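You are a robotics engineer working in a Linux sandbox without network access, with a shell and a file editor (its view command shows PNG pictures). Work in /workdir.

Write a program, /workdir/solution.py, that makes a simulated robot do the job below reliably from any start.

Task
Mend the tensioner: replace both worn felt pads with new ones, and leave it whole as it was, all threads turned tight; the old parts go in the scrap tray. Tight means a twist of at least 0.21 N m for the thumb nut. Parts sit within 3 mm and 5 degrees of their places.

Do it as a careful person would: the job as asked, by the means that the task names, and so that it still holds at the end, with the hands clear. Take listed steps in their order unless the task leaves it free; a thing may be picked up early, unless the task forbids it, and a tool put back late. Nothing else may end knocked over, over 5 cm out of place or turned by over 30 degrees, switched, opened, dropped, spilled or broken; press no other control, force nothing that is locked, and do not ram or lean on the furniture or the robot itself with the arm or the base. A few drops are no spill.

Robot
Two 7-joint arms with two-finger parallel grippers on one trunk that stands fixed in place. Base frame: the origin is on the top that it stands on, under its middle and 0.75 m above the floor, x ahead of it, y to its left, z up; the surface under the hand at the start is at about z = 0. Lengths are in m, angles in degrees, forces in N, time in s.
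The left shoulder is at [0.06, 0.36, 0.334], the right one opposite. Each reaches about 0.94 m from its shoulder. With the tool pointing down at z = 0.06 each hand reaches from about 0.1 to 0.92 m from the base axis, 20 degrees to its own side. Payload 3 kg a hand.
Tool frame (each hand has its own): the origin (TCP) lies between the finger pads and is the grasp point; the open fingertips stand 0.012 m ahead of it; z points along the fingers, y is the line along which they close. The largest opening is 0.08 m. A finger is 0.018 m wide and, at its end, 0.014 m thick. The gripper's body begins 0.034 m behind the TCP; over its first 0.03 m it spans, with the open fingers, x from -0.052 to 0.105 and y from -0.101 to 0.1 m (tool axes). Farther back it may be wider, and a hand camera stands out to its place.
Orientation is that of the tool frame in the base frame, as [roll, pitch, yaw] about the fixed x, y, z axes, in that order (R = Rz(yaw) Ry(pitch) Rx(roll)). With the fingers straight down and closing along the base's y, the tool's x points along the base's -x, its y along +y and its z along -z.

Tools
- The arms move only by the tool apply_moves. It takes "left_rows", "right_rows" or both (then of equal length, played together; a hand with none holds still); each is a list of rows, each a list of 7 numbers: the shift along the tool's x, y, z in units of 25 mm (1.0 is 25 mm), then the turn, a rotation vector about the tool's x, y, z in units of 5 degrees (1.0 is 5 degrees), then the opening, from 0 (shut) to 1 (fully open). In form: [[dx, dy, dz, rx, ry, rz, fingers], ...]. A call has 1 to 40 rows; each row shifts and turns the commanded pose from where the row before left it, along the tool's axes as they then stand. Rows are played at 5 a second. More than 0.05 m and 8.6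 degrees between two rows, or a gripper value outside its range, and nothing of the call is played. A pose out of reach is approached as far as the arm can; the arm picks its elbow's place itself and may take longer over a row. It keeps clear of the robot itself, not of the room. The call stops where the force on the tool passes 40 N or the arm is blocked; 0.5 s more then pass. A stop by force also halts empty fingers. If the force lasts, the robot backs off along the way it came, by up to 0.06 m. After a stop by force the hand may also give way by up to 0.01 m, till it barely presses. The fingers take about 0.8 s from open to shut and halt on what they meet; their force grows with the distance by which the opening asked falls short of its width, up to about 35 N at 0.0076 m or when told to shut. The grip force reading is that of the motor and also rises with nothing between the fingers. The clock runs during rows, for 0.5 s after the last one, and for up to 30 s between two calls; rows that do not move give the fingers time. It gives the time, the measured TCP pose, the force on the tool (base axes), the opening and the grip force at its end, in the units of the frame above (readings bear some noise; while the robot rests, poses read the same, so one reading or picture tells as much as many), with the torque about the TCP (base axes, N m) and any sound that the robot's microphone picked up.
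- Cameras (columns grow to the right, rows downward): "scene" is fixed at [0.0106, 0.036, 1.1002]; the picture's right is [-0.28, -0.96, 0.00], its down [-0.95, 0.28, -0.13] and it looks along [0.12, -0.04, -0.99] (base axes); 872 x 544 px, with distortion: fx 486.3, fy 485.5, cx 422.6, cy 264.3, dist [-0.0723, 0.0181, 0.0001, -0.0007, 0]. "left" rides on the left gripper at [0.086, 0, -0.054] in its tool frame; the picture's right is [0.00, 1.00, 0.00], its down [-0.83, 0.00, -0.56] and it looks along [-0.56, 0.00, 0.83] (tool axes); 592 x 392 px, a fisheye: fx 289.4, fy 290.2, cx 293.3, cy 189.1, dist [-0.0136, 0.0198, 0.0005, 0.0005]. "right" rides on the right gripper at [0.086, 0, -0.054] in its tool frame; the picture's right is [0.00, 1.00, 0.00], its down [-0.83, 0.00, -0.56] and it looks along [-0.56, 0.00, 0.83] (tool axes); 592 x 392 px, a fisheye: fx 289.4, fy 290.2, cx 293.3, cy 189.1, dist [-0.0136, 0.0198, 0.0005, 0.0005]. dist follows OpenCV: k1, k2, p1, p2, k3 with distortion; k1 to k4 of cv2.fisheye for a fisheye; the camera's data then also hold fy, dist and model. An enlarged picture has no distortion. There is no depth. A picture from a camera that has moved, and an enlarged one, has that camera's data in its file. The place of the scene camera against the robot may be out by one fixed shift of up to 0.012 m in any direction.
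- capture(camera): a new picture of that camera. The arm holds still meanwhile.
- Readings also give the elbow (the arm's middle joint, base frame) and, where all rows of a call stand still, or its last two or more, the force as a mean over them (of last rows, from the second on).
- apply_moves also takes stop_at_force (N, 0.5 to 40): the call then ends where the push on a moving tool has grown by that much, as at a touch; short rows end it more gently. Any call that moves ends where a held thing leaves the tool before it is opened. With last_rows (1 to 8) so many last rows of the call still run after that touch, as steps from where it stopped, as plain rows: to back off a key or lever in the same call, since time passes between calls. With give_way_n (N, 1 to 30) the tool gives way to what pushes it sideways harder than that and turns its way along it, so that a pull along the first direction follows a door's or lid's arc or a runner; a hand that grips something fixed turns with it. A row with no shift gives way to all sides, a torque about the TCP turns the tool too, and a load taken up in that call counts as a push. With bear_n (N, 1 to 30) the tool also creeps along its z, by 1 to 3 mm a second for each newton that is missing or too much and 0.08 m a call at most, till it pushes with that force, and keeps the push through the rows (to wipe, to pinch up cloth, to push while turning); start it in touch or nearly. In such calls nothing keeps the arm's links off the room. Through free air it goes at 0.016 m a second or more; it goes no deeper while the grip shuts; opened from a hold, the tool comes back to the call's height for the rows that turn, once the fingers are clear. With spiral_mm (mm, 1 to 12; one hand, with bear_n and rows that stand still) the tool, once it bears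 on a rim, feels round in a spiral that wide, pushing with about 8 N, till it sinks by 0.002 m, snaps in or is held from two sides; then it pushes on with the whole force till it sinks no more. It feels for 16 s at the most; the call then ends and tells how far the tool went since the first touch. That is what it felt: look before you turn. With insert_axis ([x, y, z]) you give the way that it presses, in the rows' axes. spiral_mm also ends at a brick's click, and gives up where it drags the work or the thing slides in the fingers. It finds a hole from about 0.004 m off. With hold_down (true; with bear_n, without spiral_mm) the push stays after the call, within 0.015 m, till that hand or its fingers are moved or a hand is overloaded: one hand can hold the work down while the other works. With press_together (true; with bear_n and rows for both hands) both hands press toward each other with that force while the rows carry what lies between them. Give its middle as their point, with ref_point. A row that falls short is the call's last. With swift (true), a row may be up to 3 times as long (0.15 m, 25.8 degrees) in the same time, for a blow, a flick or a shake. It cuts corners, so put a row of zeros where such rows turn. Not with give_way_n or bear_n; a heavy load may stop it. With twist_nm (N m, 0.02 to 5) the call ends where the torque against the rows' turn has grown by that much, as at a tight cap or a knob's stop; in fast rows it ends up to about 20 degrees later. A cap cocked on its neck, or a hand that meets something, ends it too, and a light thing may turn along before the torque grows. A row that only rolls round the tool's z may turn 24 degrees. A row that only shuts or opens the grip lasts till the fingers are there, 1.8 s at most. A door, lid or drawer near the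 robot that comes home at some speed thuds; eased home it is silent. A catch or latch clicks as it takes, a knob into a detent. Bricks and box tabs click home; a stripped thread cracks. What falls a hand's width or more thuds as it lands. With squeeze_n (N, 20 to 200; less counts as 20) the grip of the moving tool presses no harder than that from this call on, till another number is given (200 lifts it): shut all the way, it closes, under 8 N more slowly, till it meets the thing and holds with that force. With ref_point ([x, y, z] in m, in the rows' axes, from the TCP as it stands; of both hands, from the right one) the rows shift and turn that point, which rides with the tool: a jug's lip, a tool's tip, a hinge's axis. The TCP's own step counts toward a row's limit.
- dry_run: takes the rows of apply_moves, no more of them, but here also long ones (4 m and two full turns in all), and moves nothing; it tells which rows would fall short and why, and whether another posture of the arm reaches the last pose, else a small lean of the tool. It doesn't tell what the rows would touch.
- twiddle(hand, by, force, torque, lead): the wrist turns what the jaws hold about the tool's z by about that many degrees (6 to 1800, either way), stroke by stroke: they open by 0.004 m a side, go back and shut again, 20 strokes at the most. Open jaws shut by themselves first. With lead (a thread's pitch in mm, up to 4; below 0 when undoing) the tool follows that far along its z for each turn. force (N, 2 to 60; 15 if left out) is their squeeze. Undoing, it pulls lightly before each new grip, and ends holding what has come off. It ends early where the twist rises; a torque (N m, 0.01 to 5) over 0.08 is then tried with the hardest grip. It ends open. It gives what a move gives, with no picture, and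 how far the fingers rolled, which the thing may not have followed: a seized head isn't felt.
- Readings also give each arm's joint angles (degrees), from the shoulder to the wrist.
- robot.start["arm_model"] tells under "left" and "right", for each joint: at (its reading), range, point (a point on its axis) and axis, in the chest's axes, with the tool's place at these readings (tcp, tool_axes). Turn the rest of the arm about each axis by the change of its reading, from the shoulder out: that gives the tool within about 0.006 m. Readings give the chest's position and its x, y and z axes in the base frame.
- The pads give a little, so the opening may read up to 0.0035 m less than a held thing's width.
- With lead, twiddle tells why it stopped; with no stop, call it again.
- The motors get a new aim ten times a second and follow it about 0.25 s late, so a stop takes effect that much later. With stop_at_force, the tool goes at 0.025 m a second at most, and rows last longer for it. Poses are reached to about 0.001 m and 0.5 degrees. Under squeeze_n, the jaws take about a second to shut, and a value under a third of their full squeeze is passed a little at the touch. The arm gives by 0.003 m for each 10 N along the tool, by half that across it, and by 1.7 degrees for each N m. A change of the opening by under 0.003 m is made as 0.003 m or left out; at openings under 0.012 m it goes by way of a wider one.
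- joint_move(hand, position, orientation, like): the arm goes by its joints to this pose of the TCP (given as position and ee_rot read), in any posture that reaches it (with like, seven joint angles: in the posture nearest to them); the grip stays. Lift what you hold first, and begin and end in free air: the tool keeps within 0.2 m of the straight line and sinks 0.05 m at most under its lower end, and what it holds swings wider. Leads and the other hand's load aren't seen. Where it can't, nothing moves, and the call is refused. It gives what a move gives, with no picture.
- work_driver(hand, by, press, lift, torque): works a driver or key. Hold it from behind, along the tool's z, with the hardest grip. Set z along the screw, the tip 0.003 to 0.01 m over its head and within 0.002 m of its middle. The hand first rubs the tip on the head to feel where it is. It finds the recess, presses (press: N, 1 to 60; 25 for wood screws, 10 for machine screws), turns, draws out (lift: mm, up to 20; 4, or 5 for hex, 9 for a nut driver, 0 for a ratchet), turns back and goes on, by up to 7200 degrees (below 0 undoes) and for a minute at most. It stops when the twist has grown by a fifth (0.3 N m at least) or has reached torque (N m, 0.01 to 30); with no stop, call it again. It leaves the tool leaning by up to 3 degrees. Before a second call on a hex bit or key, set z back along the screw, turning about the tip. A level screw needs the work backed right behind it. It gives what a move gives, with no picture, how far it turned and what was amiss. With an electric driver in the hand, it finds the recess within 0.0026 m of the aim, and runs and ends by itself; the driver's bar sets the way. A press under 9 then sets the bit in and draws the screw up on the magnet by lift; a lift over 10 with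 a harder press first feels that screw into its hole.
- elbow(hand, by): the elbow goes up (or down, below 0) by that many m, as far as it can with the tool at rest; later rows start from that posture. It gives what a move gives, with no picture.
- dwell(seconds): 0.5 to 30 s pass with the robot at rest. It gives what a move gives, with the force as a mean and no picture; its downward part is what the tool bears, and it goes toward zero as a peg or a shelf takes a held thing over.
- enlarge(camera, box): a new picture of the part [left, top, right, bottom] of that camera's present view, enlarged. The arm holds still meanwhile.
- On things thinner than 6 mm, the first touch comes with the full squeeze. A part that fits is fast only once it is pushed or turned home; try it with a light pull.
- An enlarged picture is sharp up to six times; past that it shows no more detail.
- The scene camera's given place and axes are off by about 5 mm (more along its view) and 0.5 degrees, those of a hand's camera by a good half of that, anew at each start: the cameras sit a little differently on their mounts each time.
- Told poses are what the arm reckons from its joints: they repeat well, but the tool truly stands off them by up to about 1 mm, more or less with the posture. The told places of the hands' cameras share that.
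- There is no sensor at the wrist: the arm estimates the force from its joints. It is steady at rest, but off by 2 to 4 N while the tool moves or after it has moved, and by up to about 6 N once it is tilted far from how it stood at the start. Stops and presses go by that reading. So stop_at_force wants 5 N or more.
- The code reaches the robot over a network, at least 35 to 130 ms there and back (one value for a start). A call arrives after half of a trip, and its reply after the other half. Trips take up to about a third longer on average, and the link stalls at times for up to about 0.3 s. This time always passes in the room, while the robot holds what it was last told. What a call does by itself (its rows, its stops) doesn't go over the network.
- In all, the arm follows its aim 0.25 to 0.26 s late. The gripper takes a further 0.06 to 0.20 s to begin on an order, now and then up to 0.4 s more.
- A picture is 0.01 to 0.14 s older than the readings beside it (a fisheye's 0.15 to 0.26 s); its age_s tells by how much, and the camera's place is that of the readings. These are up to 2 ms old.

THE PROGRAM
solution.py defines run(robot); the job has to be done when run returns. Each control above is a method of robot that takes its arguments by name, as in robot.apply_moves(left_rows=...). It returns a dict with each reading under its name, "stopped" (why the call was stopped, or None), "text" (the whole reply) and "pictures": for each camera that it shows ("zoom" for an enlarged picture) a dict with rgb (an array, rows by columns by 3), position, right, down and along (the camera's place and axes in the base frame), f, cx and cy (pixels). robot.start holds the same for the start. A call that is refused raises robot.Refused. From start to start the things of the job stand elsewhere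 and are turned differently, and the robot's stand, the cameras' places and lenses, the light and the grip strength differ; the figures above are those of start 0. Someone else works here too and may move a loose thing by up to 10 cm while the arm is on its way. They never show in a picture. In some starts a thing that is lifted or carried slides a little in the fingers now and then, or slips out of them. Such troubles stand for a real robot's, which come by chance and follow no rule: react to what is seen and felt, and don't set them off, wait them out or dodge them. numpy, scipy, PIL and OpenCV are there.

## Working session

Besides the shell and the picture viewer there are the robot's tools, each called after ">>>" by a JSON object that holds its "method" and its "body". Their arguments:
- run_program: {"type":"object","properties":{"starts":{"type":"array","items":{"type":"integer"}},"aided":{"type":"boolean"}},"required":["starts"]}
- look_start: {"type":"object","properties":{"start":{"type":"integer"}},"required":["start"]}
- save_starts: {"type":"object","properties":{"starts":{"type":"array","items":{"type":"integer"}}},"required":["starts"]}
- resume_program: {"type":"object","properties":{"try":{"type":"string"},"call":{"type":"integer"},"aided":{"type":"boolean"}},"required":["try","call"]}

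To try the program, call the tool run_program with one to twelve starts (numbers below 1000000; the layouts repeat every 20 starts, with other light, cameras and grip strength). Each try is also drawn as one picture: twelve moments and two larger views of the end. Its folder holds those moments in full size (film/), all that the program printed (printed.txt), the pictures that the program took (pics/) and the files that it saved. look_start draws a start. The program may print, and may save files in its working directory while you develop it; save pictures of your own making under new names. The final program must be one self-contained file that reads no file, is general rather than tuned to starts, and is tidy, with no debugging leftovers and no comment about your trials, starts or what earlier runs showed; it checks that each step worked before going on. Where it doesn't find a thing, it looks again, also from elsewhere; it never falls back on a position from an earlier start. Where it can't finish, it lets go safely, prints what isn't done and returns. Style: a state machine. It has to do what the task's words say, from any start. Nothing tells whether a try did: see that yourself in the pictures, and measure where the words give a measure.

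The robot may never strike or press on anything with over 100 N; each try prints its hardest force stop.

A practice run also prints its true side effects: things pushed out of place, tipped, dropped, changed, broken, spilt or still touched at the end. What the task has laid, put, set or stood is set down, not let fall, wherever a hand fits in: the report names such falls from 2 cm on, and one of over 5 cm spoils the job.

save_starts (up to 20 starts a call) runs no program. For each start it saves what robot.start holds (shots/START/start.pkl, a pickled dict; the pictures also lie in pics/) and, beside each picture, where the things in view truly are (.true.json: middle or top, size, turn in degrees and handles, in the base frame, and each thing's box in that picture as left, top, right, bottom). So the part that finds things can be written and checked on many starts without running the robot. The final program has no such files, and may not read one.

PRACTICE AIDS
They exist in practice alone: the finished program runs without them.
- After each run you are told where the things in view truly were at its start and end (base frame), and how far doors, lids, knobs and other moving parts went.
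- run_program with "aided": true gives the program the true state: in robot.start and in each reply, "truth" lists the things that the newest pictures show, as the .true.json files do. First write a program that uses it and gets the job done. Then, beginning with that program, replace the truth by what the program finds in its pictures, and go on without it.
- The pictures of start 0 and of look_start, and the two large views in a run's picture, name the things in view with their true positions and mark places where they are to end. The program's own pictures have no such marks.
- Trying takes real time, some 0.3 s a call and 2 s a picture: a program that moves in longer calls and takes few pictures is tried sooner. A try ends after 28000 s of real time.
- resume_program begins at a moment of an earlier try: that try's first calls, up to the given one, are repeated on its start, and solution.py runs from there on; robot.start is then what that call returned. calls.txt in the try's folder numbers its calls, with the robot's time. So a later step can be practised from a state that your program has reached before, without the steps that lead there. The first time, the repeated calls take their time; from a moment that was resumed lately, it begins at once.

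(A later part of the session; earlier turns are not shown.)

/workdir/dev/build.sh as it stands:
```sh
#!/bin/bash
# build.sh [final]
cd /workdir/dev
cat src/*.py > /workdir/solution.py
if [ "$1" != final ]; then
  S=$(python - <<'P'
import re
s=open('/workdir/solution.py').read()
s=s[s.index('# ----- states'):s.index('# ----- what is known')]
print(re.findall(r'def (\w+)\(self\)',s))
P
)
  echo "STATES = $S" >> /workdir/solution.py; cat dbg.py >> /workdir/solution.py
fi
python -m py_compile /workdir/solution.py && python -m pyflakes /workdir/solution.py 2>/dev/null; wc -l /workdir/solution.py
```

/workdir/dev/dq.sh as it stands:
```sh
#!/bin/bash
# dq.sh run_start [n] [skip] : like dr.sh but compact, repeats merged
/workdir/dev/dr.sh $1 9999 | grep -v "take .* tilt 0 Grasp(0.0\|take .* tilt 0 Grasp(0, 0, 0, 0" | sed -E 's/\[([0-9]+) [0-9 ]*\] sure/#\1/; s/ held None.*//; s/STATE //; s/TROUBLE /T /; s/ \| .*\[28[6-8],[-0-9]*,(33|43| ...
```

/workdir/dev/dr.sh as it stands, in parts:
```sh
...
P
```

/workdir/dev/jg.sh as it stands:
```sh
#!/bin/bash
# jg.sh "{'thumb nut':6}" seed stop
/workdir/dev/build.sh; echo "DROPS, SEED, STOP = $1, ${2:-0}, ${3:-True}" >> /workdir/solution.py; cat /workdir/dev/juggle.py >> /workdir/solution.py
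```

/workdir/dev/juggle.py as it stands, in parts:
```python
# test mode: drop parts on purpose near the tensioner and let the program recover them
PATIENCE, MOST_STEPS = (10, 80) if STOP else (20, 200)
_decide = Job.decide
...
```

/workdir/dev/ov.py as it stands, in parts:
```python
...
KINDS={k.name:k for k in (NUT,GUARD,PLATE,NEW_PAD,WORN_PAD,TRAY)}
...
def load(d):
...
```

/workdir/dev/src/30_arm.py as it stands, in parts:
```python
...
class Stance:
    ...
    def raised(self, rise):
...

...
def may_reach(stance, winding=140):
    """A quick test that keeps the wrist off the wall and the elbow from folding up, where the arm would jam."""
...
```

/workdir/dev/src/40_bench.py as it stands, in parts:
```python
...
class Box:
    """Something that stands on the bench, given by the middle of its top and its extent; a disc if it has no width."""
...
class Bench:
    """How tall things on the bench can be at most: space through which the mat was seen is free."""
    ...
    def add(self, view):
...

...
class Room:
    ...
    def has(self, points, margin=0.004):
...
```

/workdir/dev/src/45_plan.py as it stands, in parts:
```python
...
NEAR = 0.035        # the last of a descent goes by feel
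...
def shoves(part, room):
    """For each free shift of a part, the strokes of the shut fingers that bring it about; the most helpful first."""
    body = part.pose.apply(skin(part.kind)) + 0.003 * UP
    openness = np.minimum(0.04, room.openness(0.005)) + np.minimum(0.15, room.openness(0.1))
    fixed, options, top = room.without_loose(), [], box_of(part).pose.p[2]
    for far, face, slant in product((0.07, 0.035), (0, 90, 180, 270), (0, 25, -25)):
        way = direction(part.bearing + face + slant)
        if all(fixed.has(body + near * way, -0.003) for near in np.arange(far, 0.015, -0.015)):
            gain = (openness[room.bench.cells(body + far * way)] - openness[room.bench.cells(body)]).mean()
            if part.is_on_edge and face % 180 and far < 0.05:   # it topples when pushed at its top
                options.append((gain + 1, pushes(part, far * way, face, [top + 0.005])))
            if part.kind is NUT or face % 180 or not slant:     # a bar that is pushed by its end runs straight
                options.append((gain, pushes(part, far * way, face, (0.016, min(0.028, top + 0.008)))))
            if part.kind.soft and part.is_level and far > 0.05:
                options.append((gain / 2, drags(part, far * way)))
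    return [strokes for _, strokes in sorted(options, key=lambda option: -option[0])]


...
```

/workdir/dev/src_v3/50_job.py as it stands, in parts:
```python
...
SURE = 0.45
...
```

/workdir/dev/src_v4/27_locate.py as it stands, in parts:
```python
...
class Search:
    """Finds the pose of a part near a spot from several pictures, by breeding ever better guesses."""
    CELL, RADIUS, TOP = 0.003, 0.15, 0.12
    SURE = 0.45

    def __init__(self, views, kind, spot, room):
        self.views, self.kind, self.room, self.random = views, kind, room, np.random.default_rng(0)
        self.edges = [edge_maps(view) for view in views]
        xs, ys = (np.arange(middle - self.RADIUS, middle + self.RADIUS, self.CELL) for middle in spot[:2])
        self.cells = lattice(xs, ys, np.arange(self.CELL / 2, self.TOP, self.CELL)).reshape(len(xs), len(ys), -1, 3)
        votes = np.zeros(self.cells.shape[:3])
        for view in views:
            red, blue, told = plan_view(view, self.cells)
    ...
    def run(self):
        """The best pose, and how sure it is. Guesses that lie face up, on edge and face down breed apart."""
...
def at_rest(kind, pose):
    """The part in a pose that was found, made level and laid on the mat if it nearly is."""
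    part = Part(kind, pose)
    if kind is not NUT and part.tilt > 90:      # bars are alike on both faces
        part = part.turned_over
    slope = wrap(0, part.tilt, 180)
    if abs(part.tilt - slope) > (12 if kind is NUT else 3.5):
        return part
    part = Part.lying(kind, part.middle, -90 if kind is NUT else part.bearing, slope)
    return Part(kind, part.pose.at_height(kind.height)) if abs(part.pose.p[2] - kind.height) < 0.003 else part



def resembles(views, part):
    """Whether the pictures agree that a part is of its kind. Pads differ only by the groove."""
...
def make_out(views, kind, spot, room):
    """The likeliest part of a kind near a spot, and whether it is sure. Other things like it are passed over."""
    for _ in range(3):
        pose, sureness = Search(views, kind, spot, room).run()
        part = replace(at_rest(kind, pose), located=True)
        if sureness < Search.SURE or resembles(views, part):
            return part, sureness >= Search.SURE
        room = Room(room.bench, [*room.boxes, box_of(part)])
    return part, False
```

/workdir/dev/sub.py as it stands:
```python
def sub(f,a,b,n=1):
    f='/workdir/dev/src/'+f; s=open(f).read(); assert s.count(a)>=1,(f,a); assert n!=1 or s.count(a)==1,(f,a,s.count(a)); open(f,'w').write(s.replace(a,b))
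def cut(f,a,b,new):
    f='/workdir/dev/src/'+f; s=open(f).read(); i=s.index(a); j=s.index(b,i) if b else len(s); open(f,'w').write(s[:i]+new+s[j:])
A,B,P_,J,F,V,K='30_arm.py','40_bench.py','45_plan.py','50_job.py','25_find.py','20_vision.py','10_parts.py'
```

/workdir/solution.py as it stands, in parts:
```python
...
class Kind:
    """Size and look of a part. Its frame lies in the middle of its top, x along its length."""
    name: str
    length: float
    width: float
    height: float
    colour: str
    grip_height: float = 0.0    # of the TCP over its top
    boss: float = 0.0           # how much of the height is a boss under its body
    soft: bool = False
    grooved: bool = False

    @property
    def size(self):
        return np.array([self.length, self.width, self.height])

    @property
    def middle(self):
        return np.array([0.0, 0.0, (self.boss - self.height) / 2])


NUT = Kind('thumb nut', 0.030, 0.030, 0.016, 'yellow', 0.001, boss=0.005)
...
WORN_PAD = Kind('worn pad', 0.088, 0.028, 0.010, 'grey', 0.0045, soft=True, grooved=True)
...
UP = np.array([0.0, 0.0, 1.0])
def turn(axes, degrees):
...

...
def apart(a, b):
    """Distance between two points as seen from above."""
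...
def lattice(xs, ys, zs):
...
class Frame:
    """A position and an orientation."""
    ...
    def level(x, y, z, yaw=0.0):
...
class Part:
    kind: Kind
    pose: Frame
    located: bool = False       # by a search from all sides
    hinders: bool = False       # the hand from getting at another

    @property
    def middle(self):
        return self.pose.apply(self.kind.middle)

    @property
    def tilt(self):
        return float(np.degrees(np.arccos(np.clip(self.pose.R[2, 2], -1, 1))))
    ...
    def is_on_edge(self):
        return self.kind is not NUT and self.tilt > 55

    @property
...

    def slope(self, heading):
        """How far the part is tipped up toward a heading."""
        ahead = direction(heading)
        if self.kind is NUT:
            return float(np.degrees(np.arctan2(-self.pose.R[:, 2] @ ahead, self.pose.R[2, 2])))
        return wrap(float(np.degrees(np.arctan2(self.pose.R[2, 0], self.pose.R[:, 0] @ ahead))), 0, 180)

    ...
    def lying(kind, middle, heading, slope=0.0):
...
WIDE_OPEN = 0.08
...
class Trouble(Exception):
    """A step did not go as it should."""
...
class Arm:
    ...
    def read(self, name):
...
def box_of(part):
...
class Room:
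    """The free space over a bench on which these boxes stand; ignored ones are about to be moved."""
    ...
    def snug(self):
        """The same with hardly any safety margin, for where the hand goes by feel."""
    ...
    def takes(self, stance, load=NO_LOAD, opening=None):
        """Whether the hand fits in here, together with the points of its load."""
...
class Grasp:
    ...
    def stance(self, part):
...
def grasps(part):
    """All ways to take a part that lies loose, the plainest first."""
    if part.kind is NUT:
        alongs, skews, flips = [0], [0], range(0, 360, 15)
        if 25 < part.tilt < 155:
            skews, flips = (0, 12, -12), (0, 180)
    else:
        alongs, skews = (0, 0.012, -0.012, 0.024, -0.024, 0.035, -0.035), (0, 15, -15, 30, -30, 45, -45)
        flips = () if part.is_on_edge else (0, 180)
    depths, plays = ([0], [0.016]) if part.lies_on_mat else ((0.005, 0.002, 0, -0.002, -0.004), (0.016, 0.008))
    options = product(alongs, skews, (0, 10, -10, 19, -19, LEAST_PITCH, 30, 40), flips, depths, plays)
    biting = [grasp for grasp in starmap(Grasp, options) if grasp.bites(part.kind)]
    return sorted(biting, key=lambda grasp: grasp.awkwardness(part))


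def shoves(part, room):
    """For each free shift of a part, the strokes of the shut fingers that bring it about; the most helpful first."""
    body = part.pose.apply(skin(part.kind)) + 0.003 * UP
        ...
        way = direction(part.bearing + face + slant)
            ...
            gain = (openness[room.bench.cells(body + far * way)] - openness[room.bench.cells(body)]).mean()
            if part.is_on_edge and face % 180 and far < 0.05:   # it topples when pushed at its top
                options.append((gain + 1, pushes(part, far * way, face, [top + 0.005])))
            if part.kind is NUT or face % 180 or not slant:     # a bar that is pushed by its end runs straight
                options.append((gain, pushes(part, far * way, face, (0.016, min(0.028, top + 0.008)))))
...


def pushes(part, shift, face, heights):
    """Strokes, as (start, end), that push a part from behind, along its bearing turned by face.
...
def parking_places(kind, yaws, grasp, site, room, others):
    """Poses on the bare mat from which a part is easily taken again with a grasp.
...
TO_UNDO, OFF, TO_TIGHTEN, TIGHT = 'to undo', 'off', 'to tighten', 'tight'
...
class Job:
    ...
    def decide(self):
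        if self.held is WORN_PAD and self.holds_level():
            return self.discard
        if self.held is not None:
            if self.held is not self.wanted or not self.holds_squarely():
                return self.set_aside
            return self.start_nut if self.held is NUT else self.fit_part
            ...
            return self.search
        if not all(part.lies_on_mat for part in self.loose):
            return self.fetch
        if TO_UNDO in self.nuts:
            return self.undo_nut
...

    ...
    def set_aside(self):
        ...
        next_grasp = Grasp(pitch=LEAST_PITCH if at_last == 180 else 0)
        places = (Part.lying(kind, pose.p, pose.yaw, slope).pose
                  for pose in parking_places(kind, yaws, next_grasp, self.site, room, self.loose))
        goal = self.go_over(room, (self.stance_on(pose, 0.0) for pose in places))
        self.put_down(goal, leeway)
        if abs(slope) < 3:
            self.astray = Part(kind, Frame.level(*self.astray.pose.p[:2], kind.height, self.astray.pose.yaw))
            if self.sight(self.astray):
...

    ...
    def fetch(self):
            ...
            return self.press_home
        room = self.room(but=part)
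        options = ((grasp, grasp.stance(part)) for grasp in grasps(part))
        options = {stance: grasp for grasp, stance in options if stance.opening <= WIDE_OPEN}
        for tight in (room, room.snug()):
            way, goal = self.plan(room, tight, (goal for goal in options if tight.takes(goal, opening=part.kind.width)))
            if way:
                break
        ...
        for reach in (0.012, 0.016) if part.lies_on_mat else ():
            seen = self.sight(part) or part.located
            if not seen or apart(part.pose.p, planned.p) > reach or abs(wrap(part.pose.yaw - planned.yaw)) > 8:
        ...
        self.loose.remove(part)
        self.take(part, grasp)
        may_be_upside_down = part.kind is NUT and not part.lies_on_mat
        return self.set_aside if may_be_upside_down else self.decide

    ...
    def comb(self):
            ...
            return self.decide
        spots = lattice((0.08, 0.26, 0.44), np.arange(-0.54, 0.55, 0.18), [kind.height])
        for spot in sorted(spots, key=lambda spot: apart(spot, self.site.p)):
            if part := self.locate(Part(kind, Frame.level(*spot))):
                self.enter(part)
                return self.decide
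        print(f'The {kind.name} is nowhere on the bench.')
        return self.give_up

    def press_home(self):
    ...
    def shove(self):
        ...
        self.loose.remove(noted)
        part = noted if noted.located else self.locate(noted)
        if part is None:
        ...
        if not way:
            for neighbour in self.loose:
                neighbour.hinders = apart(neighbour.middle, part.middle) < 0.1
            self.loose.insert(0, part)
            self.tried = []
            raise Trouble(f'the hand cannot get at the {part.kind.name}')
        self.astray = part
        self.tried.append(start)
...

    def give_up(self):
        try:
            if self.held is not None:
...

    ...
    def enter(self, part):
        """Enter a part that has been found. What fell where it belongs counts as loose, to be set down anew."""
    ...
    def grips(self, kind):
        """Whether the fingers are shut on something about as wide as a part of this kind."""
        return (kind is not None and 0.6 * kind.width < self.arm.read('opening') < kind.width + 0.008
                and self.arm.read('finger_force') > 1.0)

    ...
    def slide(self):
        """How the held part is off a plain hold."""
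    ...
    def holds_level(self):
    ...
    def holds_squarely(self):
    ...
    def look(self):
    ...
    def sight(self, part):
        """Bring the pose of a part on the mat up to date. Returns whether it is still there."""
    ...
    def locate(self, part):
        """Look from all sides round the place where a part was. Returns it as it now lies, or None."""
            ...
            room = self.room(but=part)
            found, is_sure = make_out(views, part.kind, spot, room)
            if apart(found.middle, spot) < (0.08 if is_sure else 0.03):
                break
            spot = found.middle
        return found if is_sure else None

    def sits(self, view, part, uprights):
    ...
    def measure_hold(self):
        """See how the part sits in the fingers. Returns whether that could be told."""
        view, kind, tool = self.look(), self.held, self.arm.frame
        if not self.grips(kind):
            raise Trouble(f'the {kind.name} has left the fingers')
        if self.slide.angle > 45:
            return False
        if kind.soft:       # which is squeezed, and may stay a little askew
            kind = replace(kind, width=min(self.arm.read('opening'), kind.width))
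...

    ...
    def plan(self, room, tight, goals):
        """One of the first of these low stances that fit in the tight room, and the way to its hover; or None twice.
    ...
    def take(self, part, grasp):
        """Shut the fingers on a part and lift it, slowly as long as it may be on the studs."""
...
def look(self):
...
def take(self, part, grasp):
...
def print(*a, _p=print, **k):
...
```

```bash
cd /workdir/dev; rm -rf src_v5; cp -r src src_v5; cd src; python - <<'E'
exec(open('../sub.py').read())
L='27_locate.py'
sub(K,"""    grooved: bool = False

""","""    grooved: bool = False
    flat: 'Kind' = None         # of a bar on its edge: the same as it lies flat

""")
sub(K,"    located: bool = False       # by a search from all sides\n","    sureness: float = 0.0       # of the search from all sides that has found it\n")
sub(K,"""        return self.kind is not NUT and self.tilt > 55
""","""        return self.kind is not NUT and abs(self.pose.R[2, 1]) > 1.4 * abs(self.pose.R[2, 2])
""")
sub(K,"""    def slope(self, heading):
""","""    @property
    def edgewise(self):
        \"\"\"A bar on its edge, taken for a narrow and tall one that stands upright.\"\"\"
        kind, upward = self.kind, self.pose.R[:, 1] * np.sign(self.pose.R[2, 1])
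        return Part.lying(Kind(kind.name, kind.length, kind.height, kind.width, kind.colour, flat=kind),
                          self.middle + (upward - UP) * kind.width / 3, self.bearing, self.slope(self.bearing))

    def slope(self, heading):
""")
sub(P_,"""        alongs, skews = (0, 0.012, -0.012, 0.024, -0.024, 0.035, -0.035), (0, 15, -15, 30, -30, 45, -45)
        flips = () if part.is_on_edge else (0, 180)
""","""        alongs, skews = (0, 0.012, -0.012, 0.024, -0.024, 0.035, -0.035), (0, 15, -15, 30, -30, 45, -45)
        flips = (0, 180)
""")
sub(P_,"""            if part.is_on_edge and face % 180 and far < 0.05:   # it topples when pushed at its top
                options.append((gain + 1, pushes(part, far * way, face, [top + 0.005])))
""","")
# make_out
sub(L,"""    SURE = 0.45
""","""    SURE, CERTAIN = 0.45, 0.55
""")
sub(L,"""    \"\"\"The likeliest part of a kind near a spot, and whether it is sure. Other things like it are passed over.\"\"\"
    for _ in range(3):
        pose, sureness = Search(views, kind, spot, room).run()
        part = replace(at_rest(kind, pose), located=True)
        if sureness < Search.SURE or resembles(views, part):
            return part, sureness >= Search.SURE
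        room = Room(room.bench, [*room.boxes, box_of(part)])
    return part, False
""","""    \"\"\"The likeliest part of a kind near a spot. Other things like it are passed over.\"\"\"
    for _ in range(3):
        pose, sureness = Search(views, kind, spot, room).run()
        part = at_rest(kind, pose)
        if sureness < Search.SURE or resembles(views, part):
            return replace(part, sureness=sureness)
        room = Room(room.bench, [*room.boxes, box_of(part)])
    return part

""")
sub(L,"else part\n\n\n\ndef resembles","else part\n\n\ndef resembles")
sub(J,"""            found, is_sure = make_out(views, part.kind, spot, room)
            if apart(found.middle, spot) < (0.08 if is_sure else 0.03):
                break
            spot = found.middle
        return found if is_sure else None
""","""            found = make_out(views, part.kind.flat or part.kind, spot, room)
            if apart(found.middle, spot) < (0.08 if found.sureness > Search.SURE else 0.03):
                break
            spot = found.middle
        return found if found.sureness > Search.SURE else None
""")
sub(J,"seen = self.sight(part) or part.located","seen = self.sight(part) or part.sureness > 0")
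sub(J,"part = noted if noted.located else self.locate(noted)","part = noted if noted.sureness else self.locate(noted)")
sub(J,"""        spots = lattice((0.08, 0.26, 0.44), np.arange(-0.54, 0.55, 0.18), [kind.height])
        for spot in sorted(spots, key=lambda spot: apart(spot, self.site.p)):
            if part := self.locate(Part(kind, Frame.level(*spot))):
                self.enter(part)
                return self.decide
        print(f'The {kind.name} is nowhere on the bench.')
        return self.give_up
""","""        spots, found = lattice((0.08, 0.26, 0.44), np.arange(-0.54, 0.55, 0.18), [kind.height]), []
        for spot in sorted(spots, key=lambda spot: apart(spot, self.site.p)):
            if part := self.locate(Part(kind, Frame.level(*spot))):
                found.append(part)
                if part.sureness > Search.CERTAIN:
                    break
        if not found:
            print(f'The {kind.name} is nowhere on the bench.')
            return self.give_up
        self.enter(max(found, key=lambda part: part.sureness))
        return self.decide
""")
# clear the way
sub(J,"""            for neighbour in self.loose:
                neighbour.hinders = apart(neighbour.middle, part.middle) < 0.1
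            self.loose.insert(0, part)
            self.tried = []
            raise Trouble(f'the hand cannot get at the {part.kind.name}')
""","""            self.loose.insert(0, part)
            return self.clear_the_way
""")
sub(J,"""    def give_up(self):
""","""    def clear_the_way(self):
        \"\"\"Remove what keeps the hand from a part: its loose neighbours, or else the top of the tensioner.\"\"\"
        part, self.tried = self.sought, []
        for other in self.loose:
            other.hinders = other is not part and not part.hinders and apart(other.middle, part.middle) < 0.1
        if self.sought is not part:
            return self.fetch
        if self.stack and apart(part.middle, self.site.p) < 0.08:
            self.nuts = [OFF if nut == OFF else TO_UNDO for nut in self.nuts]
            return self.undo_nut if TO_UNDO in self.nuts else self.lift_off
        self.loose.remove(part)
        self.refuted.append(part)
        raise Trouble(f'the hand cannot get at the {part.kind.name}')

    def give_up(self):
""")
sub(J,"""        if self.held is WORN_PAD and self.holds_level():
            return self.discard
        if self.held is not None:
            if self.held is not self.wanted or not self.holds_squarely():
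""","""        is_tidy = all(part.lies_on_mat for part in self.loose)
        if self.held is WORN_PAD and self.holds_level():
            return self.discard
        if self.held is not None:
            if not (is_tidy and self.held is self.wanted and self.holds_squarely()):
""")
sub(J,"""        if not all(part.lies_on_mat for part in self.loose):
            return self.fetch
""","""        if not is_tidy:
            return self.fetch
""")
# edge grasp
sub(J,"""        room = self.room(but=part)
        options = ((grasp, grasp.stance(part)) for grasp in grasps(part))
        options = {stance: grasp for grasp, stance in options if stance.opening <= WIDE_OPEN}
        for tight in (room, room.snug()):
            way, goal = self.plan(room, tight, (goal for goal in options if tight.takes(goal, opening=part.kind.width)))
""","""        room, shape = self.room(but=part), part.edgewise if part.is_on_edge else part
        options = ((grasp, grasp.stance(shape)) for grasp in grasps(shape))
        options = {stance: grasp for grasp, stance in options if stance.opening <= WIDE_OPEN}
        for tight in (room, room.snug()):
            way, goal = self.plan(room, tight, (goal for goal in options if tight.takes(goal, opening=shape.kind.width)))
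""")
sub(J,"""        self.take(part, grasp)
        may_be""","""        self.take(shape, grasp)
        may_be""")
sub(J,"0.6 * kind.width < self.arm.read('opening')","0.6 * kind.width - 0.002 < self.arm.read('opening')")
sub(J,"""        view, kind, tool = self.look(), self.held, self.arm.frame
        if not self.grips(kind):
            raise Trouble(f'the {kind.name} has left the fingers')
        if self.slide.angle > 45:
            return False
""","""        if self.held.flat or self.slide.angle > 45:
            return False
        view, kind, tool = self.look(), self.held, self.arm.frame
        if not self.grips(kind):
            raise Trouble(f'the {kind.name} has left the fingers')
""")
sub(J,"""        places = (Part.lying(kind, pose.p, pose.yaw, slope).pose
                  for pose in parking_places(kind, yaws, next_grasp, self.site, room, self.loose))
""","""        toppling = Frame(np.zeros(3), turn('x', 30 if kind.flat else 0))
        places = (Part.lying(kind, pose.p, pose.yaw, slope).pose @ toppling
                  for pose in parking_places(kind.flat or kind, yaws, next_grasp, self.site, room, self.loose))
""")
sub(J,"        if abs(slope) < 3:\n","        if abs(slope) < 3 and not kind.flat:\n")
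E
cd ..; ./jg.sh "{'thumb nut':3,'wire guard':1,'pressure plate':1,'worn pad':1,'new pad':1}" 7 False; sed -i 's/^PATIENCE, MOST_STEPS = (10, 80) if STOP else (20, 200)/PATIENCE, MOST_STEPS = 28, 260/' ../solution.py; grep -n "is_on_edge\|located" src/*.py | cut -c1-140
```

```text
2127 /workdir/solution.py
src/10_parts.py:132:    def is_on_edge(self):
src/50_job.py:192:        room, shape = self.room(but=part), part.edgewise if part.is_on_edge else part
```

```bash
cd /workdir/dev/src; python - <<'E'
exec(open('../sub.py').read())
sub(J,"""        for other in self.loose:
            other.hinders = other is not part and not part.hinders and apart(other.middle, part.middle) < 0.1
        if self.sought is not part:
            return self.fetch
""","""        neighbours = [other for other in self.loose if other is not part and apart(other.middle, part.middle) < 0.1]
        if neighbours and not part.hinders:
            neighbours[0].hinders = True
            return self.fetch
""")
E
cd ..; ./jg.sh "{'thumb nut':3,'wire guard':1,'pressure plate':1,'worn pad':1,'new pad':1}" 7 False; sed -i 's/^PATIENCE, MOST_STEPS = (10, 80) if STOP else (20, 200)/PATIENCE, MOST_STEPS = 28, 260/' ../solution.py
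```

```text
2127 /workdir/solution.py
```

>>> {"method": "run_program", "body": {"starts": [705,709,713,718], "aided": true}}

```text
start 705: the program ran to its end; ended at 1659 s after 1149 calls; force stops 0; side effects: none; picture: runs/048_start705/film.png
truly, at the start (base frame, m): felt pad middle [0.12, 0.102, 0.005], turned 104.0 degrees; felt pad middle [0.292, 0.202, 0.005], turned 26.0 degrees; pressure plate middle [0.287, 0.03, 0.052], turned -90.0 degrees; wire guard middle [0.287, 0.03, 0.06], turned -90.0 degrees; thumb nut middle [0.287, 0.062, 0.072], turned -90.0 degrees; thumb nut middle [0.287, -0.002, 0.072], turned -90.0 degrees; worn felt pad middle [0.287, 0.03, 0.033], turned -90.0 degrees; worn felt pad middle [0.287, 0.03, 0.043], turned -90.0 degrees; scrap tray top [0.307, -0.26, 0.004], turned -90.0 degrees; leaflet middle [0.537, -0.101, 0.133], turned -103.0 degrees; stock carton middle [0.647, -0.49, 0.05], turned -87.0 degrees; scrap tray middle [0.307, -0.26, 0.014], turned -90.0 degrees
truly, at the end (base frame, m): felt pad middle [0.287, 0.031, 0.033], turned 90.0 degrees; felt pad middle [0.287, 0.03, 0.043], turned 90.0 degrees; wire guard middle [0.287, 0.03, 0.06], turned -90.0 degrees; thumb nut middle [0.287, -0.002, 0.072], turned -105.0 degrees; thumb nut middle [0.287, 0.062, 0.072], turned 84.0 degrees; worn felt pad middle [0.321, -0.24, 0.019], turned 180.0 degrees; worn felt pad middle [0.32, -0.239, 0.009], turned -1.0 degrees; scrap tray top [0.307, -0.26, 0.004], turned -90.0 degrees; leaflet middle [0.537, -0.101, 0.133], turned -103.0 degrees; scrap tray middle [0.307, -0.26, 0.014], turned -90.0 degrees
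A thumb nut is tight, at 0.53 N m.
A thumb nut is tight, at 0.47 N m.
The tensioner is mended.

start 709: the program ran to its end; ended at 1422 s after 1012 calls; force stops 0; side effects: none; picture: runs/048_start709/film.png
truly, at the start (base frame, m): felt pad middle [0.358, 0.208, 0.005], turned 172.0 degrees; felt pad middle [0.152, 0.034, 0.005], turned -11.0 degrees; wire guard middle [0.287, 0.03, 0.06], turned -90.0 degrees; thumb nut middle [0.287, 0.062, 0.072], turned -90.0 degrees; thumb nut middle [0.287, -0.002, 0.072], turned -90.0 degrees; worn felt pad middle [0.287, 0.03, 0.033], turned -90.0 degrees; worn felt pad middle [0.287, 0.03, 0.043], turned -90.0 degrees; scrap tray top [0.307, -0.26, 0.004], turned -90.0 degrees; leaflet middle [0.588, -0.033, 0.133], turned -80.0 degrees; stock carton middle [0.647, -0.49, 0.05], turned -87.0 degrees; scrap tray middle [0.307, -0.26, 0.014], turned -90.0 degrees
truly, at the end (base frame, m): felt pad middle [0.287, 0.03, 0.043], turned 90.0 degrees; felt pad middle [0.287, 0.031, 0.033], turned -90.0 degrees; wire guard middle [0.287, 0.029, 0.06], turned -90.0 degrees; thumb nut middle [0.287, -0.002, 0.072], turned -107.0 degrees; thumb nut middle [0.287, 0.062, 0.072], turned 36.0 degrees; worn felt pad middle [0.315, -0.282, 0.009], turned 0.0 degrees; worn felt pad middle [0.306, -0.236, 0.009], turned 0.0 degrees; scrap tray top [0.307, -0.26, 0.004], turned -90.0 degrees; scrap tray middle [0.307, -0.26, 0.014], turned -90.0 degrees; leaflet middle [0.588, -0.033, 0.133], turned -80.0 degrees
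A thumb nut is tight, at 0.35 N m.
A thumb nut is tight, at 0.42 N m.
The tensioner is mended.

start 713: the program ran to its end; ended at 1903 s after 1406 calls; force stops 0; side effects: none; picture: runs/048_start713/film.png
truly, at the start (base frame, m): felt pad middle [0.232, 0.227, 0.005], turned -18.0 degrees; felt pad middle [0.175, -0.013, 0.005], turned 21.0 degrees; pressure plate middle [0.287, 0.08, 0.052], turned -90.0 degrees; wire guard middle [0.287, 0.08, 0.06], turned -90.0 degrees; thumb nut middle [0.287, 0.112, 0.072], turned -90.0 degrees; thumb nut middle [0.287, 0.048, 0.072], turned -90.0 degrees; worn felt pad middle [0.287, 0.08, 0.033], turned -90.0 degrees; worn felt pad middle [0.287, 0.08, 0.043], turned -90.0 degrees; scrap tray top [0.307, -0.21, 0.004], turned -90.0 degrees; leaflet middle [0.56, 0.108, 0.133], turned -71.0 degrees; stock carton middle [0.647, -0.44, 0.05], turned -87.0 degrees
truly, at the end (base frame, m): felt pad middle [0.287, 0.08, 0.033], turned -90.0 degrees; felt pad middle [0.287, 0.08, 0.043], turned 90.0 degrees; pressure plate middle [0.287, 0.08, 0.052], turned -90.0 degrees; wire guard middle [0.333, 0.067, 0.018], turned -82.0 degrees; thumb nut middle [0.124, 0.154, 0.015], turned -74.0 degrees; thumb nut middle [0.363, -0.063, 0.008], turned -136.0 degrees; worn felt pad middle [0.304, -0.232, 0.009], turned 0.0 degrees; worn felt pad middle [0.319, -0.187, 0.009], turned 0.0 degrees; scrap tray top [0.307, -0.21, 0.004], turned -90.0 degrees; leaflet middle [0.56, 0.108, 0.133], turned -71.0 degrees; scrap tray middle [0.307, -0.21, 0.014], turned -90.0 degrees
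Not finished. On the studs: new pad, new pad, pressure plate; thumb nuts: off and off; worn pads in the tray: 2 of 2.

start 718: the program ran to its end; ended at 1727 s after 1255 calls; force stops 0; side effects: none; picture: runs/048_start718/film.png
truly, at the start (base frame, m): felt pad middle [0.143, -0.04, 0.005], turned -96.0 degrees; felt pad middle [0.233, 0.226, 0.005], turned -165.0 degrees; pressure plate middle [0.287, 0.03, 0.052], turned -90.0 degrees; wire guard middle [0.287, 0.03, 0.06], turned -90.0 degrees; thumb nut middle [0.287, 0.062, 0.072], turned -90.0 degrees; thumb nut middle [0.287, -0.002, 0.072], turned -90.0 degrees; worn felt pad middle [0.287, 0.03, 0.033], turned -90.0 degrees; worn felt pad middle [0.287, 0.03, 0.043], turned -90.0 degrees; scrap tray top [0.307, -0.26, 0.004], turned -90.0 degrees; leaflet middle [0.605, -0.018, 0.133], turned -96.0 degrees; stock carton middle [0.647, -0.49, 0.05], turned -87.0 degrees; scrap tray middle [0.307, -0.26, 0.014], turned -90.0 degrees
truly, at the end (base frame, m): felt pad middle [0.288, 0.03, 0.033], turned -90.0 degrees; felt pad middle [0.287, 0.031, 0.043], turned -90.0 degrees; wire guard middle [0.286, 0.03, 0.06], turned 90.0 degrees; thumb nut middle [0.287, 0.062, 0.072], turned -114.0 degrees; thumb nut middle [0.287, -0.002, 0.072], turned -39.0 degrees; worn felt pad middle [0.315, -0.282, 0.009], turned 0.0 degrees; worn felt pad middle [0.307, -0.238, 0.009], turned 0.0 degrees; scrap tray top [0.307, -0.26, 0.004], turned -90.0 degrees; scrap tray middle [0.307, -0.26, 0.014], turned -90.0 degrees; leaflet middle [0.605, -0.018, 0.133], turned -96.0 degrees
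A thumb nut is tight, at 0.48 N m.
A thumb nut is tight, at 0.40 N m.
The tensioner is mended.
```

```bash
cd /workdir/dev; ./dq.sh 048_start713 60 16 | cut -c1-150; for s in 705 709 718; do echo == $s; ./dq.sh 048_start$s 60 | grep -v "^DROP" | cut -c1-110 | grep "^T\|clear\|shove\|Grasp"; done
```

```text
T set_aside 417 something lies where the thumb nut was to go
  thumb nut #431 0.56 [404 -366 15] tilt 93 bearing 90 | [124,154,15]/-74.0/90 [404,-364,15]/-179.0/90
  take thumb nut tilt 93 Grasp(0, 0, 40, 180, 0.005, 0.016)
  thumb nut #464 0.65 [363 -63 9] tilt 4 bearing -74 | [124,154,15]/-74.0/90 [363,-63,8]/-136.0/0
DROP wire guard 494 far -52 side 3
  wire guard #505 0.49 [333 66 19] tilt 176 bearing -82 | [333,67,18]/-82.0/6
shove call 521 t738
T set_aside 536 the held thing left the tool
  pressure plate #545 0.77 [435 -209 4] tilt 1 bearing -90 | [435,-208,4]/-90.0/0
shove call 561 t790
   x3
T clear_the_way 603 the hand cannot get at the wire guard
DROP pressure plate 625 far 55 side 4
  pressure plate #636 0.76 [222 71 5] tilt 2 bearing 96 | [222,72,4]/-84.0/0
DROP new pad 671 far -35 side 85
  new pad #682 0.75 [322 165 14] tilt 12 bearing 95 | [322,166,14]/-85.0/11 [175,-13,5]/21.0/0
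  take new pad tilt 12 Grasp(0, 0, 0, 180, 0.002, 0.016)
shove call 771 t1068
  pressure plate #781 0.74 [214 142 4] tilt 2 bearing 95 | [214,142,4]/-84.0/0
  take pressure plate tilt 0 Grasp(-0.024, 0, 0, 180, 0, 0.016)
shove call 851 t1172
  wire guard #855 0.49 [333 66 19] tilt 6 bearing -82 | [333,67,18]/-82.0/6
shove call 871 t1192
   x4
T clear_the_way 934 the hand cannot get at the wire guard
shove call 1024 t1402
  wire guard #1028 0.49 [333 66 19] tilt 4 bearing 97 | [333,67,18]/-82.0/6
shove call 1044 t1422
   x4
T clear_the_way 1109 the hand cannot get at the wire guard
shove call 1202 t1634
  wire guard #1206 0.47 [333 66 20] tilt 175 bearing 98 | [333,67,18]/-82.0/6
shove call 1222 t1654
   x4
T clear_the_way 1286 the hand cannot get at the wire guard
shove call 1384 t1873
  wire guard #1388 0.48 [333 66 20] tilt 5 bearing -82 | [333,67,18]/-82.0/6
== 705
shove call 111 t182
  take thumb nut tilt 180 Grasp(0, 0, 0, 75, -0.002, 0.016)
  take thumb nut tilt 180 Grasp(0, 0, -25, 135, -0.002, 0.016)
  take thumb nut tilt 92 Grasp(0, 0, -25, 0, 0.005, 0.016)
  take thumb nut tilt 180 Grasp(0, 0, 0, 90, -0.002, 0.016)
  take thumb nut tilt 180 Grasp(0, 0, -25, 135, -0.002, 0.016)
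  take thumb nut tilt 92 Grasp(0, 12, -10, 0, 0.005, 0.016)
  take wire guard tilt 0 Grasp(-0.012, 30, 0, 0, 0, 0.016)
  take worn pad tilt 0 Grasp(0, 45, 19, 0, 0, 0.016)
shove call 798 t1132
shove call 824 t1169
  take thumb nut tilt 0 Grasp(0, 0, 0, 60, 0, 0.016)
== 709
  take thumb nut tilt 180 Grasp(-0.005, 0, 0, 330, -0.002, 0.016)
  take thumb nut tilt 180 Grasp(0, 0, -25, 90, -0.002, 0.016)
  take thumb nut tilt 89 Grasp(0, 0, -25, 0, 0.005, 0.016)
  take thumb nut tilt 50 Grasp(0, 0, 30, 180, 0, 0.016)
  take wire guard tilt 11 Grasp(0, 0, 0, 180, 0.005, 0.016)
  take worn pad tilt 11 Grasp(0, 0, 0, 0, 0.002, 0.016)
  take new pad tilt 0 Grasp(-0.024, 0, 0, 0, 0, 0.016)
  take pressure plate tilt 0 Grasp(0, 0, 0, 180, 0, 0.016)
== 718
shove call 111 t183
  take thumb nut tilt 180 Grasp(0, 0, 10, 75, -0.004, 0.016)
  take thumb nut tilt 180 Grasp(0, 0, -25, 105, -0.002, 0.016)
  take thumb nut tilt 93 Grasp(0, 0, 10, 180, 0.005, 0.016)
T fetch 263 the arm fell short
  take thumb nut tilt 93 Grasp(0, 12, 10, 180, 0.005, 0.016)
  take thumb nut tilt 0 Grasp(0, 0, -10, 270, 0, 0.016)
  take thumb nut tilt 180 Grasp(0, 0, 19, 165, -0.004, 0.016)
  take thumb nut tilt 180 Grasp(0, 0, -25, 105, -0.002, 0.016)
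  take thumb nut tilt 92 Grasp(0, 12, 10, 180, 0.005, 0.016)
  take wire guard tilt 0 Grasp(-0.012, 30, 0, 0, -0.002, 0.016)
T set_aside 623 the held thing left the tool
  take wire guard tilt 53 Grasp(0.012, 0, -10, 0, 0.005, 0.016)
  take wire guard tilt 1 Grasp(0, 0, 0, 0, 0, 0.016)
  take new pad tilt 0 Grasp(0, 30, 0, 0, 0, 0.016)
shove call 913 t1211
shove call 940 t1250
  take new pad tilt 0 Grasp(0, 0, 0, 180, 0, 0.016)
```

```bash
cd /workdir/dev; grep "SEARCH wire" ../runs/048_start713/log.txt | head -2; python ov.py /tmp/a.png 3 480 runs/048_start713 507:raw 509:raw 511:raw 2>&1 | tail -2; ls ../runs/048_start713/pics | sed -n 60,75p
```

```text
  SEARCH wire guard [505, 509, 513, 517, 521] sure 0.49 [333.0, 66.0, 19.0] tilt 176 bearing -82
  SEARCH wire guard [855, 859, 863, 867, 871] sure 0.49 [333.0, 66.0, 19.0] tilt 6 bearing -82
                                                                                                                ~~~~~~~~~~^^^
ValueError: 507 is not in list
1104_right.png
1108_right.json
1108_right.png
1113_right.json
1113_right.png
1120_right.json
1120_right.png
1128_right.json
1128_right.png
1132_right.json
1132_right.png
1143_right.json
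1143_right.png
1151_right.json
1151_right.png
1155_right.json
```

```bash
cd /workdir/dev; python ov.py /tmp/a.png 3 480 runs/048_start713 505:raw 513:raw 521:raw 2>&1 | tail -2; ls -la /tmp/a.png
```

```text
-rw-r--r-- 1 agent agent 593597 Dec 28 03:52 /tmp/a.png
```

View /tmp/a.png

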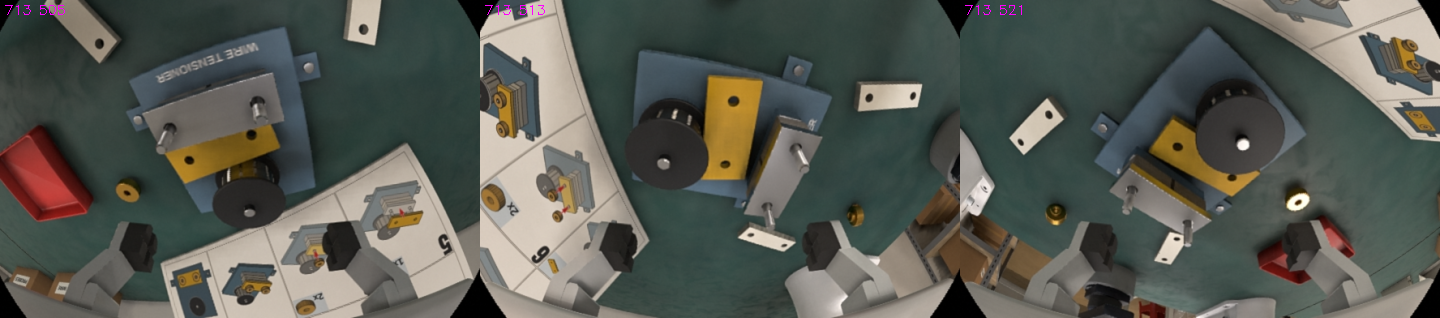

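```bash
cd /workdir/dev/src; python - <<'E'
exec(open('../sub.py').read())
sub(P_,"""    for far, face, slant in product((0.07, 0.035), (0, 90, 180, 270), (0, 25, -25)):
""","""    margin = -0.003 if fixed.has(body, -0.003) else -0.01       # it may reach under the spool's flange
    for far, face, slant in product((0.07, 0.035), (0, 90, 180, 270), (0, 25, -25)):
""")
sub(P_,"fixed.has(body + near * way, -0.003)","fixed.has(body + near * way, margin)")
E
cd ..; ./build.sh; cat t_well.py; cat > t_sh.py <<'E'
exec(open('/workdir/dev/ov.py').read().split("if __name__")[0])
d='/workdir/runs/'+sys.argv[1]; S=load(d); s=[s for s in S['searches'] if s['ns'][0]==int(sys.argv[2])][0]
b=Bench(); room=Room(b,[]); room.boxes=[Box(Frame(p,R),l,w) for p,R,l,w in s['boxes']]; room.heights=np.float32(s['heights'])
part=at_rest(KINDS[s['kind']],Frame(s['p'],s['R'])); tight=room.snug()
for options in shoves(part,tight):
    ok=[st for st in options if all(may_reach(e) and tight.takes(e) for e in st) and tight.takes(st[0].raised(NEAR))]
    print(len(ok), [(st[0].p.round(3),st[1].p.round(3),round(st[0].heading),st[0].pitch,st[0].opening) for st in ok[:1]])
E
python t_sh.py 048_start713 505
```

```text
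2128 /workdir/solution.py
# t_well.py : nut on the base, by state of the stack.  G grasp, s shove, # neither
import sys; sys.argv=['x','044_start604','.237','.13','thumb nut','']
exec(open('t_dead.py').read().split('def test')[0])
Bench0=Bench(); Bench0.heights[:]=0
def test(a):
    st,x,y=a; j.stack,j.nuts=st; j.loose=[]; base=j.room()
    part=Part(NUT,Frame.level(T[0]+x,T[1]+y,.028,-90)); body=np.vstack([part.pose.apply(skin(NUT)),part.middle])+.002*UP
    if not Room(Bench0,[b for b in base.boxes if b.pose.p[2]<.03 or not b.width and b.pose.p[2]<.06]).has(body,-.001): return ' '
    j.loose=[part]; R0[0]=j.room(but=part); room=R0[0].snug()
    for g in grasps(part):
        s=g.stance(part)
        if s.opening<=WIDE_OPEN and room.takes(s,opening=kind.width) and ok(room,s): return 'G'
    for o in shoves(part,room):
        for s,e in o:
            if j.fits(room,e) and ok(room,s): return 's'
    return '#'
xs=np.arange(.1,.029,-.01); ys=np.arange(-.06,.061,.01); out=[]; t=time.time()
for st in ((MENDED_STACK,[TIGHT,OFF]),(MENDED_STACK,[OFF,OFF]),([],[OFF,OFF])):
    with mp.Pool() as p: out.append(np.array(p.map(test,[(st,x,y) for x in xs for y in ys],2)).reshape(len(xs),-1))
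for r in zip(*out): print(' | '.join(''.join(a) for a in r))
print(time.time()-t)
3 [(array([0.323, 0.136, 0.028]), array([0.334, 0.059, 0.028]), -172, 0, 0.0)]
2 [(array([0.323, 0.136, 0.028]), array([0.329, 0.094, 0.028]), -172, 0, 0.0)]
3 [(array([ 0.343, -0.004,  0.028]), array([0.332, 0.073, 0.028]), -172, 0, 0.0)]
1 [(array([ 0.343, -0.004,  0.028]), array([0.337, 0.038, 0.028]), -172, 0, 0.0)]
```

```bash
cd /workdir/runs; python - <<'E'
import glob,re
for f in sorted(glob.glob('0*/log.txt')):
    seen=set()
    for l in open(f):
        m=re.match(r'  SEARCH (wire guard|pressure plate|worn pad|new pad) \[(\d+).*sure (\S+) (\[.*\]) tilt (\d+) bearing (\S+)',l)
        if m and 55<int(m[5])<125 and float(m[3])>0.47 and (m[1]) not in seen:
            seen.add(m[1]); print(f[:-8],m[1],m[2],m[3],m[4],m[5],m[6])
E
sed -n 455,462p 047_start713/calls.txt | cut -c1-150; grep -c . 047_start713/calls.txt; ls ../dev/*resume* ../dev/*res* 2>/dev/null
```

```text
026_start407 worn pad 1914 0.48 [407.0, 99.0, 22.0] 110 -95
027_start424 pressure plate 1095 0.48 [505.0, -166.0, 55.0] 72 -157
037_start504 worn pad 396 0.57 [145.0, 139.0, 15.0] 89 -100
037_start505 wire guard 164 0.59 [212.0, 40.0, 22.0] 89 110
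037_start508 worn pad 335 0.60 [205.0, 115.0, 15.0] 92 -97
037_start508 new pad 839 0.66 [169.0, 123.0, 14.0] 91 77
044_start607 wire guard 397 0.68 [248.0, 81.0, 78.0] 90 -89
047_start713 wire guard 461 0.64 [331.0, 82.0, 35.0] 90 -68
048_start705 worn pad 614 0.67 [219.0, 31.0, 14.0] 90 -85
048_start718 wire guard 669 0.77 [149.0, 119.0, 22.0] 90 180
455 678.3 s dry_run
456 679.1 s apply_moves
457 679.8 s apply_moves
458 679.9 s dry_run
459 683.3 s apply_moves
460 684.0 s apply_moves
461 684.1 s capture
462 684.2 s dry_run
594
```

```bash
cd /workdir/dev; ./dq.sh 048_start705 80 | grep -A3 "worn pad #614" | cut -c1-150; ./dq.sh 048_start718 80 | grep -B3 -A4 "wire guard #669" | cut -c1-150; cat st.sh; ./st.sh 048_start705 630 672 "dry\|truth\|see" 150
```

```text
  worn pad #614 0.67 [219 31 14] tilt 90 bearing -85 | [287,30,33]/-90.0/0 [218,31,14]/-84.0/90
  take worn pad tilt 0 Grasp(0, 45, 19, 0, 0, 0.016)
  worn pad #647 0.72 [253 297 15] tilt 91 bearing -0 | [287,30,33]/-90.0/0 [253,298,14]/1.0/90
   x2
T set_aside 623 the held thing left the tool
  wire guard #632 0.71 [289 97 47] tilt 127 bearing 54 | [289,98,46]/-126.0/128
  take wire guard tilt 53 Grasp(0.012, 0, -10, 0, 0.005, 0.016)
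  wire guard #669 0.77 [149 119 22] tilt 90 bearing 180 | [149,120,22]/0.0/90
  take wire guard tilt 1 Grasp(0, 0, 0, 0, 0, 0.016)
  wire guard #703 0.69 [134 115 5] tilt 1 bearing 0 | [134,115,4]/-179.0/180
DROP pressure plate 732 far -35 side -34
  pressure plate #743 0.70 [321 -4 16] tilt 1 bearing 86 | [322,-4,16]/-94.0/0
#!/bin/bash
# st.sh run_start from to : log between two calls
awk -v a=$2 -v b=$3 '{ if ($1 ~ /^[0-9]+$/) n=$1; else if ($1=="truth"||$1=="dry") n=$2; if (n>=a && n<=b) print }' /workdir/runs/$1/log.txt | sed "s/'right_rows'/r/; s/'stop_at_force'/sf/; s/the force on the tool changed by as much as was asked.*/TOUCH/; s/, /,/g" | grep -v "${4:-^zzz}" | cut -c1-${5:-200}
  SEARCH worn pad [614,618,622,626,630] sure 0.67 [219.0,31.0,14.0] tilt 90 bearing -85
   632 t926.1 {r: 17} [203.9,43.4,119.9] [180.0,-18.9,-40.0] F [-0.2,1.4,-0.1] Mz -0.2 op 0.048 0.1 J [-2,32,76,141,-60,59,-21]  
  take worn pad tilt 0 Grasp(along=0,skew=45,pitch=19,flip=0,depth=0,play=0.016)
   633 t927.1 {r: 2} [218.6,30.6,64.8] [179.9,-19.0,-39.9] F [-0.7,-0.4,0.9] Mz -0.21 op 0.048 0.0 J [4,37,64,141,-69,56,-17]  
   634 t930.0 {r: 12,sf: 8} [219.2,30.9,29.8] [180.0,-18.9,-39.9] F [0.1,0.4,0.6] Mz -0.09 op 0.048 0.1 J [10,42,57,139,-75,55,-13]  
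   635 t931.2 {r: 1} [214.4,29.1,30.4] [179.3,-18.8,-40.4] F [-12.8,-3.5,3.2] Mz -0.78 op 0.0072 41.2 J [10,41,58,139,-74,56,-13]  
   636 t932.8 {r: 5,sf: 15} [219.5,30.0,49.5] [-180.0,-18.9,-39.9] F [-0.8,0.9,-0.8] Mz -0.28 op 0.0069 41.0 J [7,38,61,140,-72,55,-15]  
   637 t934.3 {r: 4} [204.3,42.4,119.6] [-180.0,-18.9,-39.9] F [-0.6,0.5,-0.7] Mz -0.28 op 0.0069 41.6 J [-2,31,75,141,-59,59,-22]  
  hold False worn pad (-0.8 -0.0 -2.1|0.0 18.8 0.0)
   639 t938.2 {r: 9} [236.3,255.5,119.9] [-148.6,-16.2,-9.7] F [0.7,-1.4,0.9] Mz -0.16 op 0.0069 40.9 J [18,48,57,118,-107,38,-27]  
   640 t939.4 {r: 3} [255.6,284.0,70.6] [-148.5,-16.3,-9.7] F [0.3,-0.8,-0.2] Mz -0.13 op 0.0069 40.8 J [24,56,52,108,-111,37,-27]  
   641 t942.5 {r: 13,sf: 6.0} [256.0,283.5,31.4] [-148.6,-16.3,-9.7] F [0.0,-0.3,0.4] Mz 0.01 op 0.0069 41.2 J [26,61,50,106,-116,37,-25]  
   642 t943.5 {r: 1} [256.0,283.5,31.3] [-148.5,-16.3,-9.7] F [-0.1,-0.3,0.3] Mz 0.0 op 0.0199 0.1 J [26,61,50,106,-116,37,-25]  
   643 t945.0 {r: 5} [237.2,255.5,118.9] [-148.5,-16.3,-9.8] F [1.4,0.2,0.1] Mz -0.09 op 0.0199 0.1 J [18,48,57,118,-107,37,-26]  
   645 t948.7 {r: 15} [273.1,317.2,148.9] [180.0,0.0,58.4] F [1.0,-0.6,-0.1] Mz -0.16 op 0.0798 0.1 J [28,65,66,83,-61,72,-138]  
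   646 t949.4 {r: 1} [272.9,317.2,149.0] [180.0,-0.1,58.2] F [0.4,-0.6,-0.1] Mz -0.16 op 0.0798 0.0 J [28,65,66,84,-61,72,-137]  
   649 t951.8 {r: 8} [287.4,290.4,149.5] [179.8,0.0,-2.0] F [0.3,0.3,0.3] Mz -0.34 op 0.0798 0.0 J [25,58,62,90,-55,67,-79]  
   650 t952.5 {r: 1} [287.2,290.5,149.5] [179.9,-0.1,-1.7] F [0.7,0.1,0.5] Mz -0.37 op 0.0798 0.1 J [25,58,62,90,-55,67,-79]  
   653 t954.9 {r: 8} [271.4,265.3,149.8] [-179.8,-0.1,-61.7] F [2.0,1.3,0.5] Mz -0.16 op 0.0798 0.1 J [25,49,56,99,-47,59,-20]  
   654 t955.6 {r: 1} [271.4,265.1,149.8] [-179.8,-0.2,-61.4] F [1.9,1.7,0.7] Mz -0.19 op 0.0798 0.0 J [25,49,56,99,-47,59,-20]  
   657 t958.0 {r: 8} [241.1,265.9,149.3] [-180.0,0.1,-121.7] F [0.9,0.5,0.8] Mz -0.2 op 0.0798 0.1 J [32,42,48,102,-38,54,38]  
   658 t958.8 {r: 1} [241.0,265.9,149.3] [-180.0,0.1,-121.7] F [0.9,0.5,0.8] Mz -0.21 op 0.0798 0.1 J [32,42,48,102,-38,54,38]  
   661 t961.1 {r: 8} [269.0,293.2,149.5] [-179.9,-0.1,178.2] F [0.9,0.0,0.6] Mz -0.21 op 0.0798 0.0 J [42,42,36,93,-29,54,91]  
   662 t961.9 {r: 1} [269.0,293.0,149.1] [180.0,0.0,178.5] F [0.7,0.3,0.1] Mz -0.16 op 0.0798 0.0 J [42,42,36,93,-30,54,91]  
  SEARCH worn pad [647,651,655,659,663] sure 0.72 [253.0,297.0,15.0] tilt 91 bearing -0
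   665 t974.5 {r: 23} [255.0,296.5,119.1] [179.9,-0.1,-0.2] F [0.5,0.7,1.1] Mz -0.11 op 0.026 0.0 J [28,60,60,91,-57,64,-77]  
  take worn pad tilt 0 Grasp(along=0,skew=0,pitch=0,flip=0,depth=0,play=0.016)
   666 t975.5 {r: 2} [254.2,296.5,63.2] [179.9,-0.1,-0.4] F [0.7,0.4,0.8] Mz -0.2 op 0.026 0.0 J [30,64,56,90,-60,60,-76]  
   667 t978.4 {r: 12,sf: 8} [255.2,296.7,28.7] [179.9,-0.1,-0.4] F [-0.1,0.5,1.4] Mz -0.24 op 0.026 0.1 J [32,67,53,88,-62,57,-76]  
   668 t979.6 {r: 1} [255.3,296.7,28.6] [179.9,-0.1,-0.4] F [-0.2,0.2,1.3] Mz -0.21 op 0.0069 41.0 J [32,67,53,88,-62,57,-76]  
   669 t981.1 {r: 5,sf: 15} [255.4,296.6,48.7] [-180.0,-0.1,-0.4] F [1.3,-0.2,-0.4] Mz -0.18 op 0.0069 41.1 J [30,66,55,89,-61,59,-75]  
   670 t982.5 {r: 4} [255.0,296.3,119.7] [179.9,-0.1,-0.5] F [0.9,0.5,-0.1] Mz -0.3 op 0.0069 40.5 J [28,60,60,91,-56,64,-77]  
  hold False worn pad (-0.1 0.0 -0.0|0.0 -0.2 -0.0)
```

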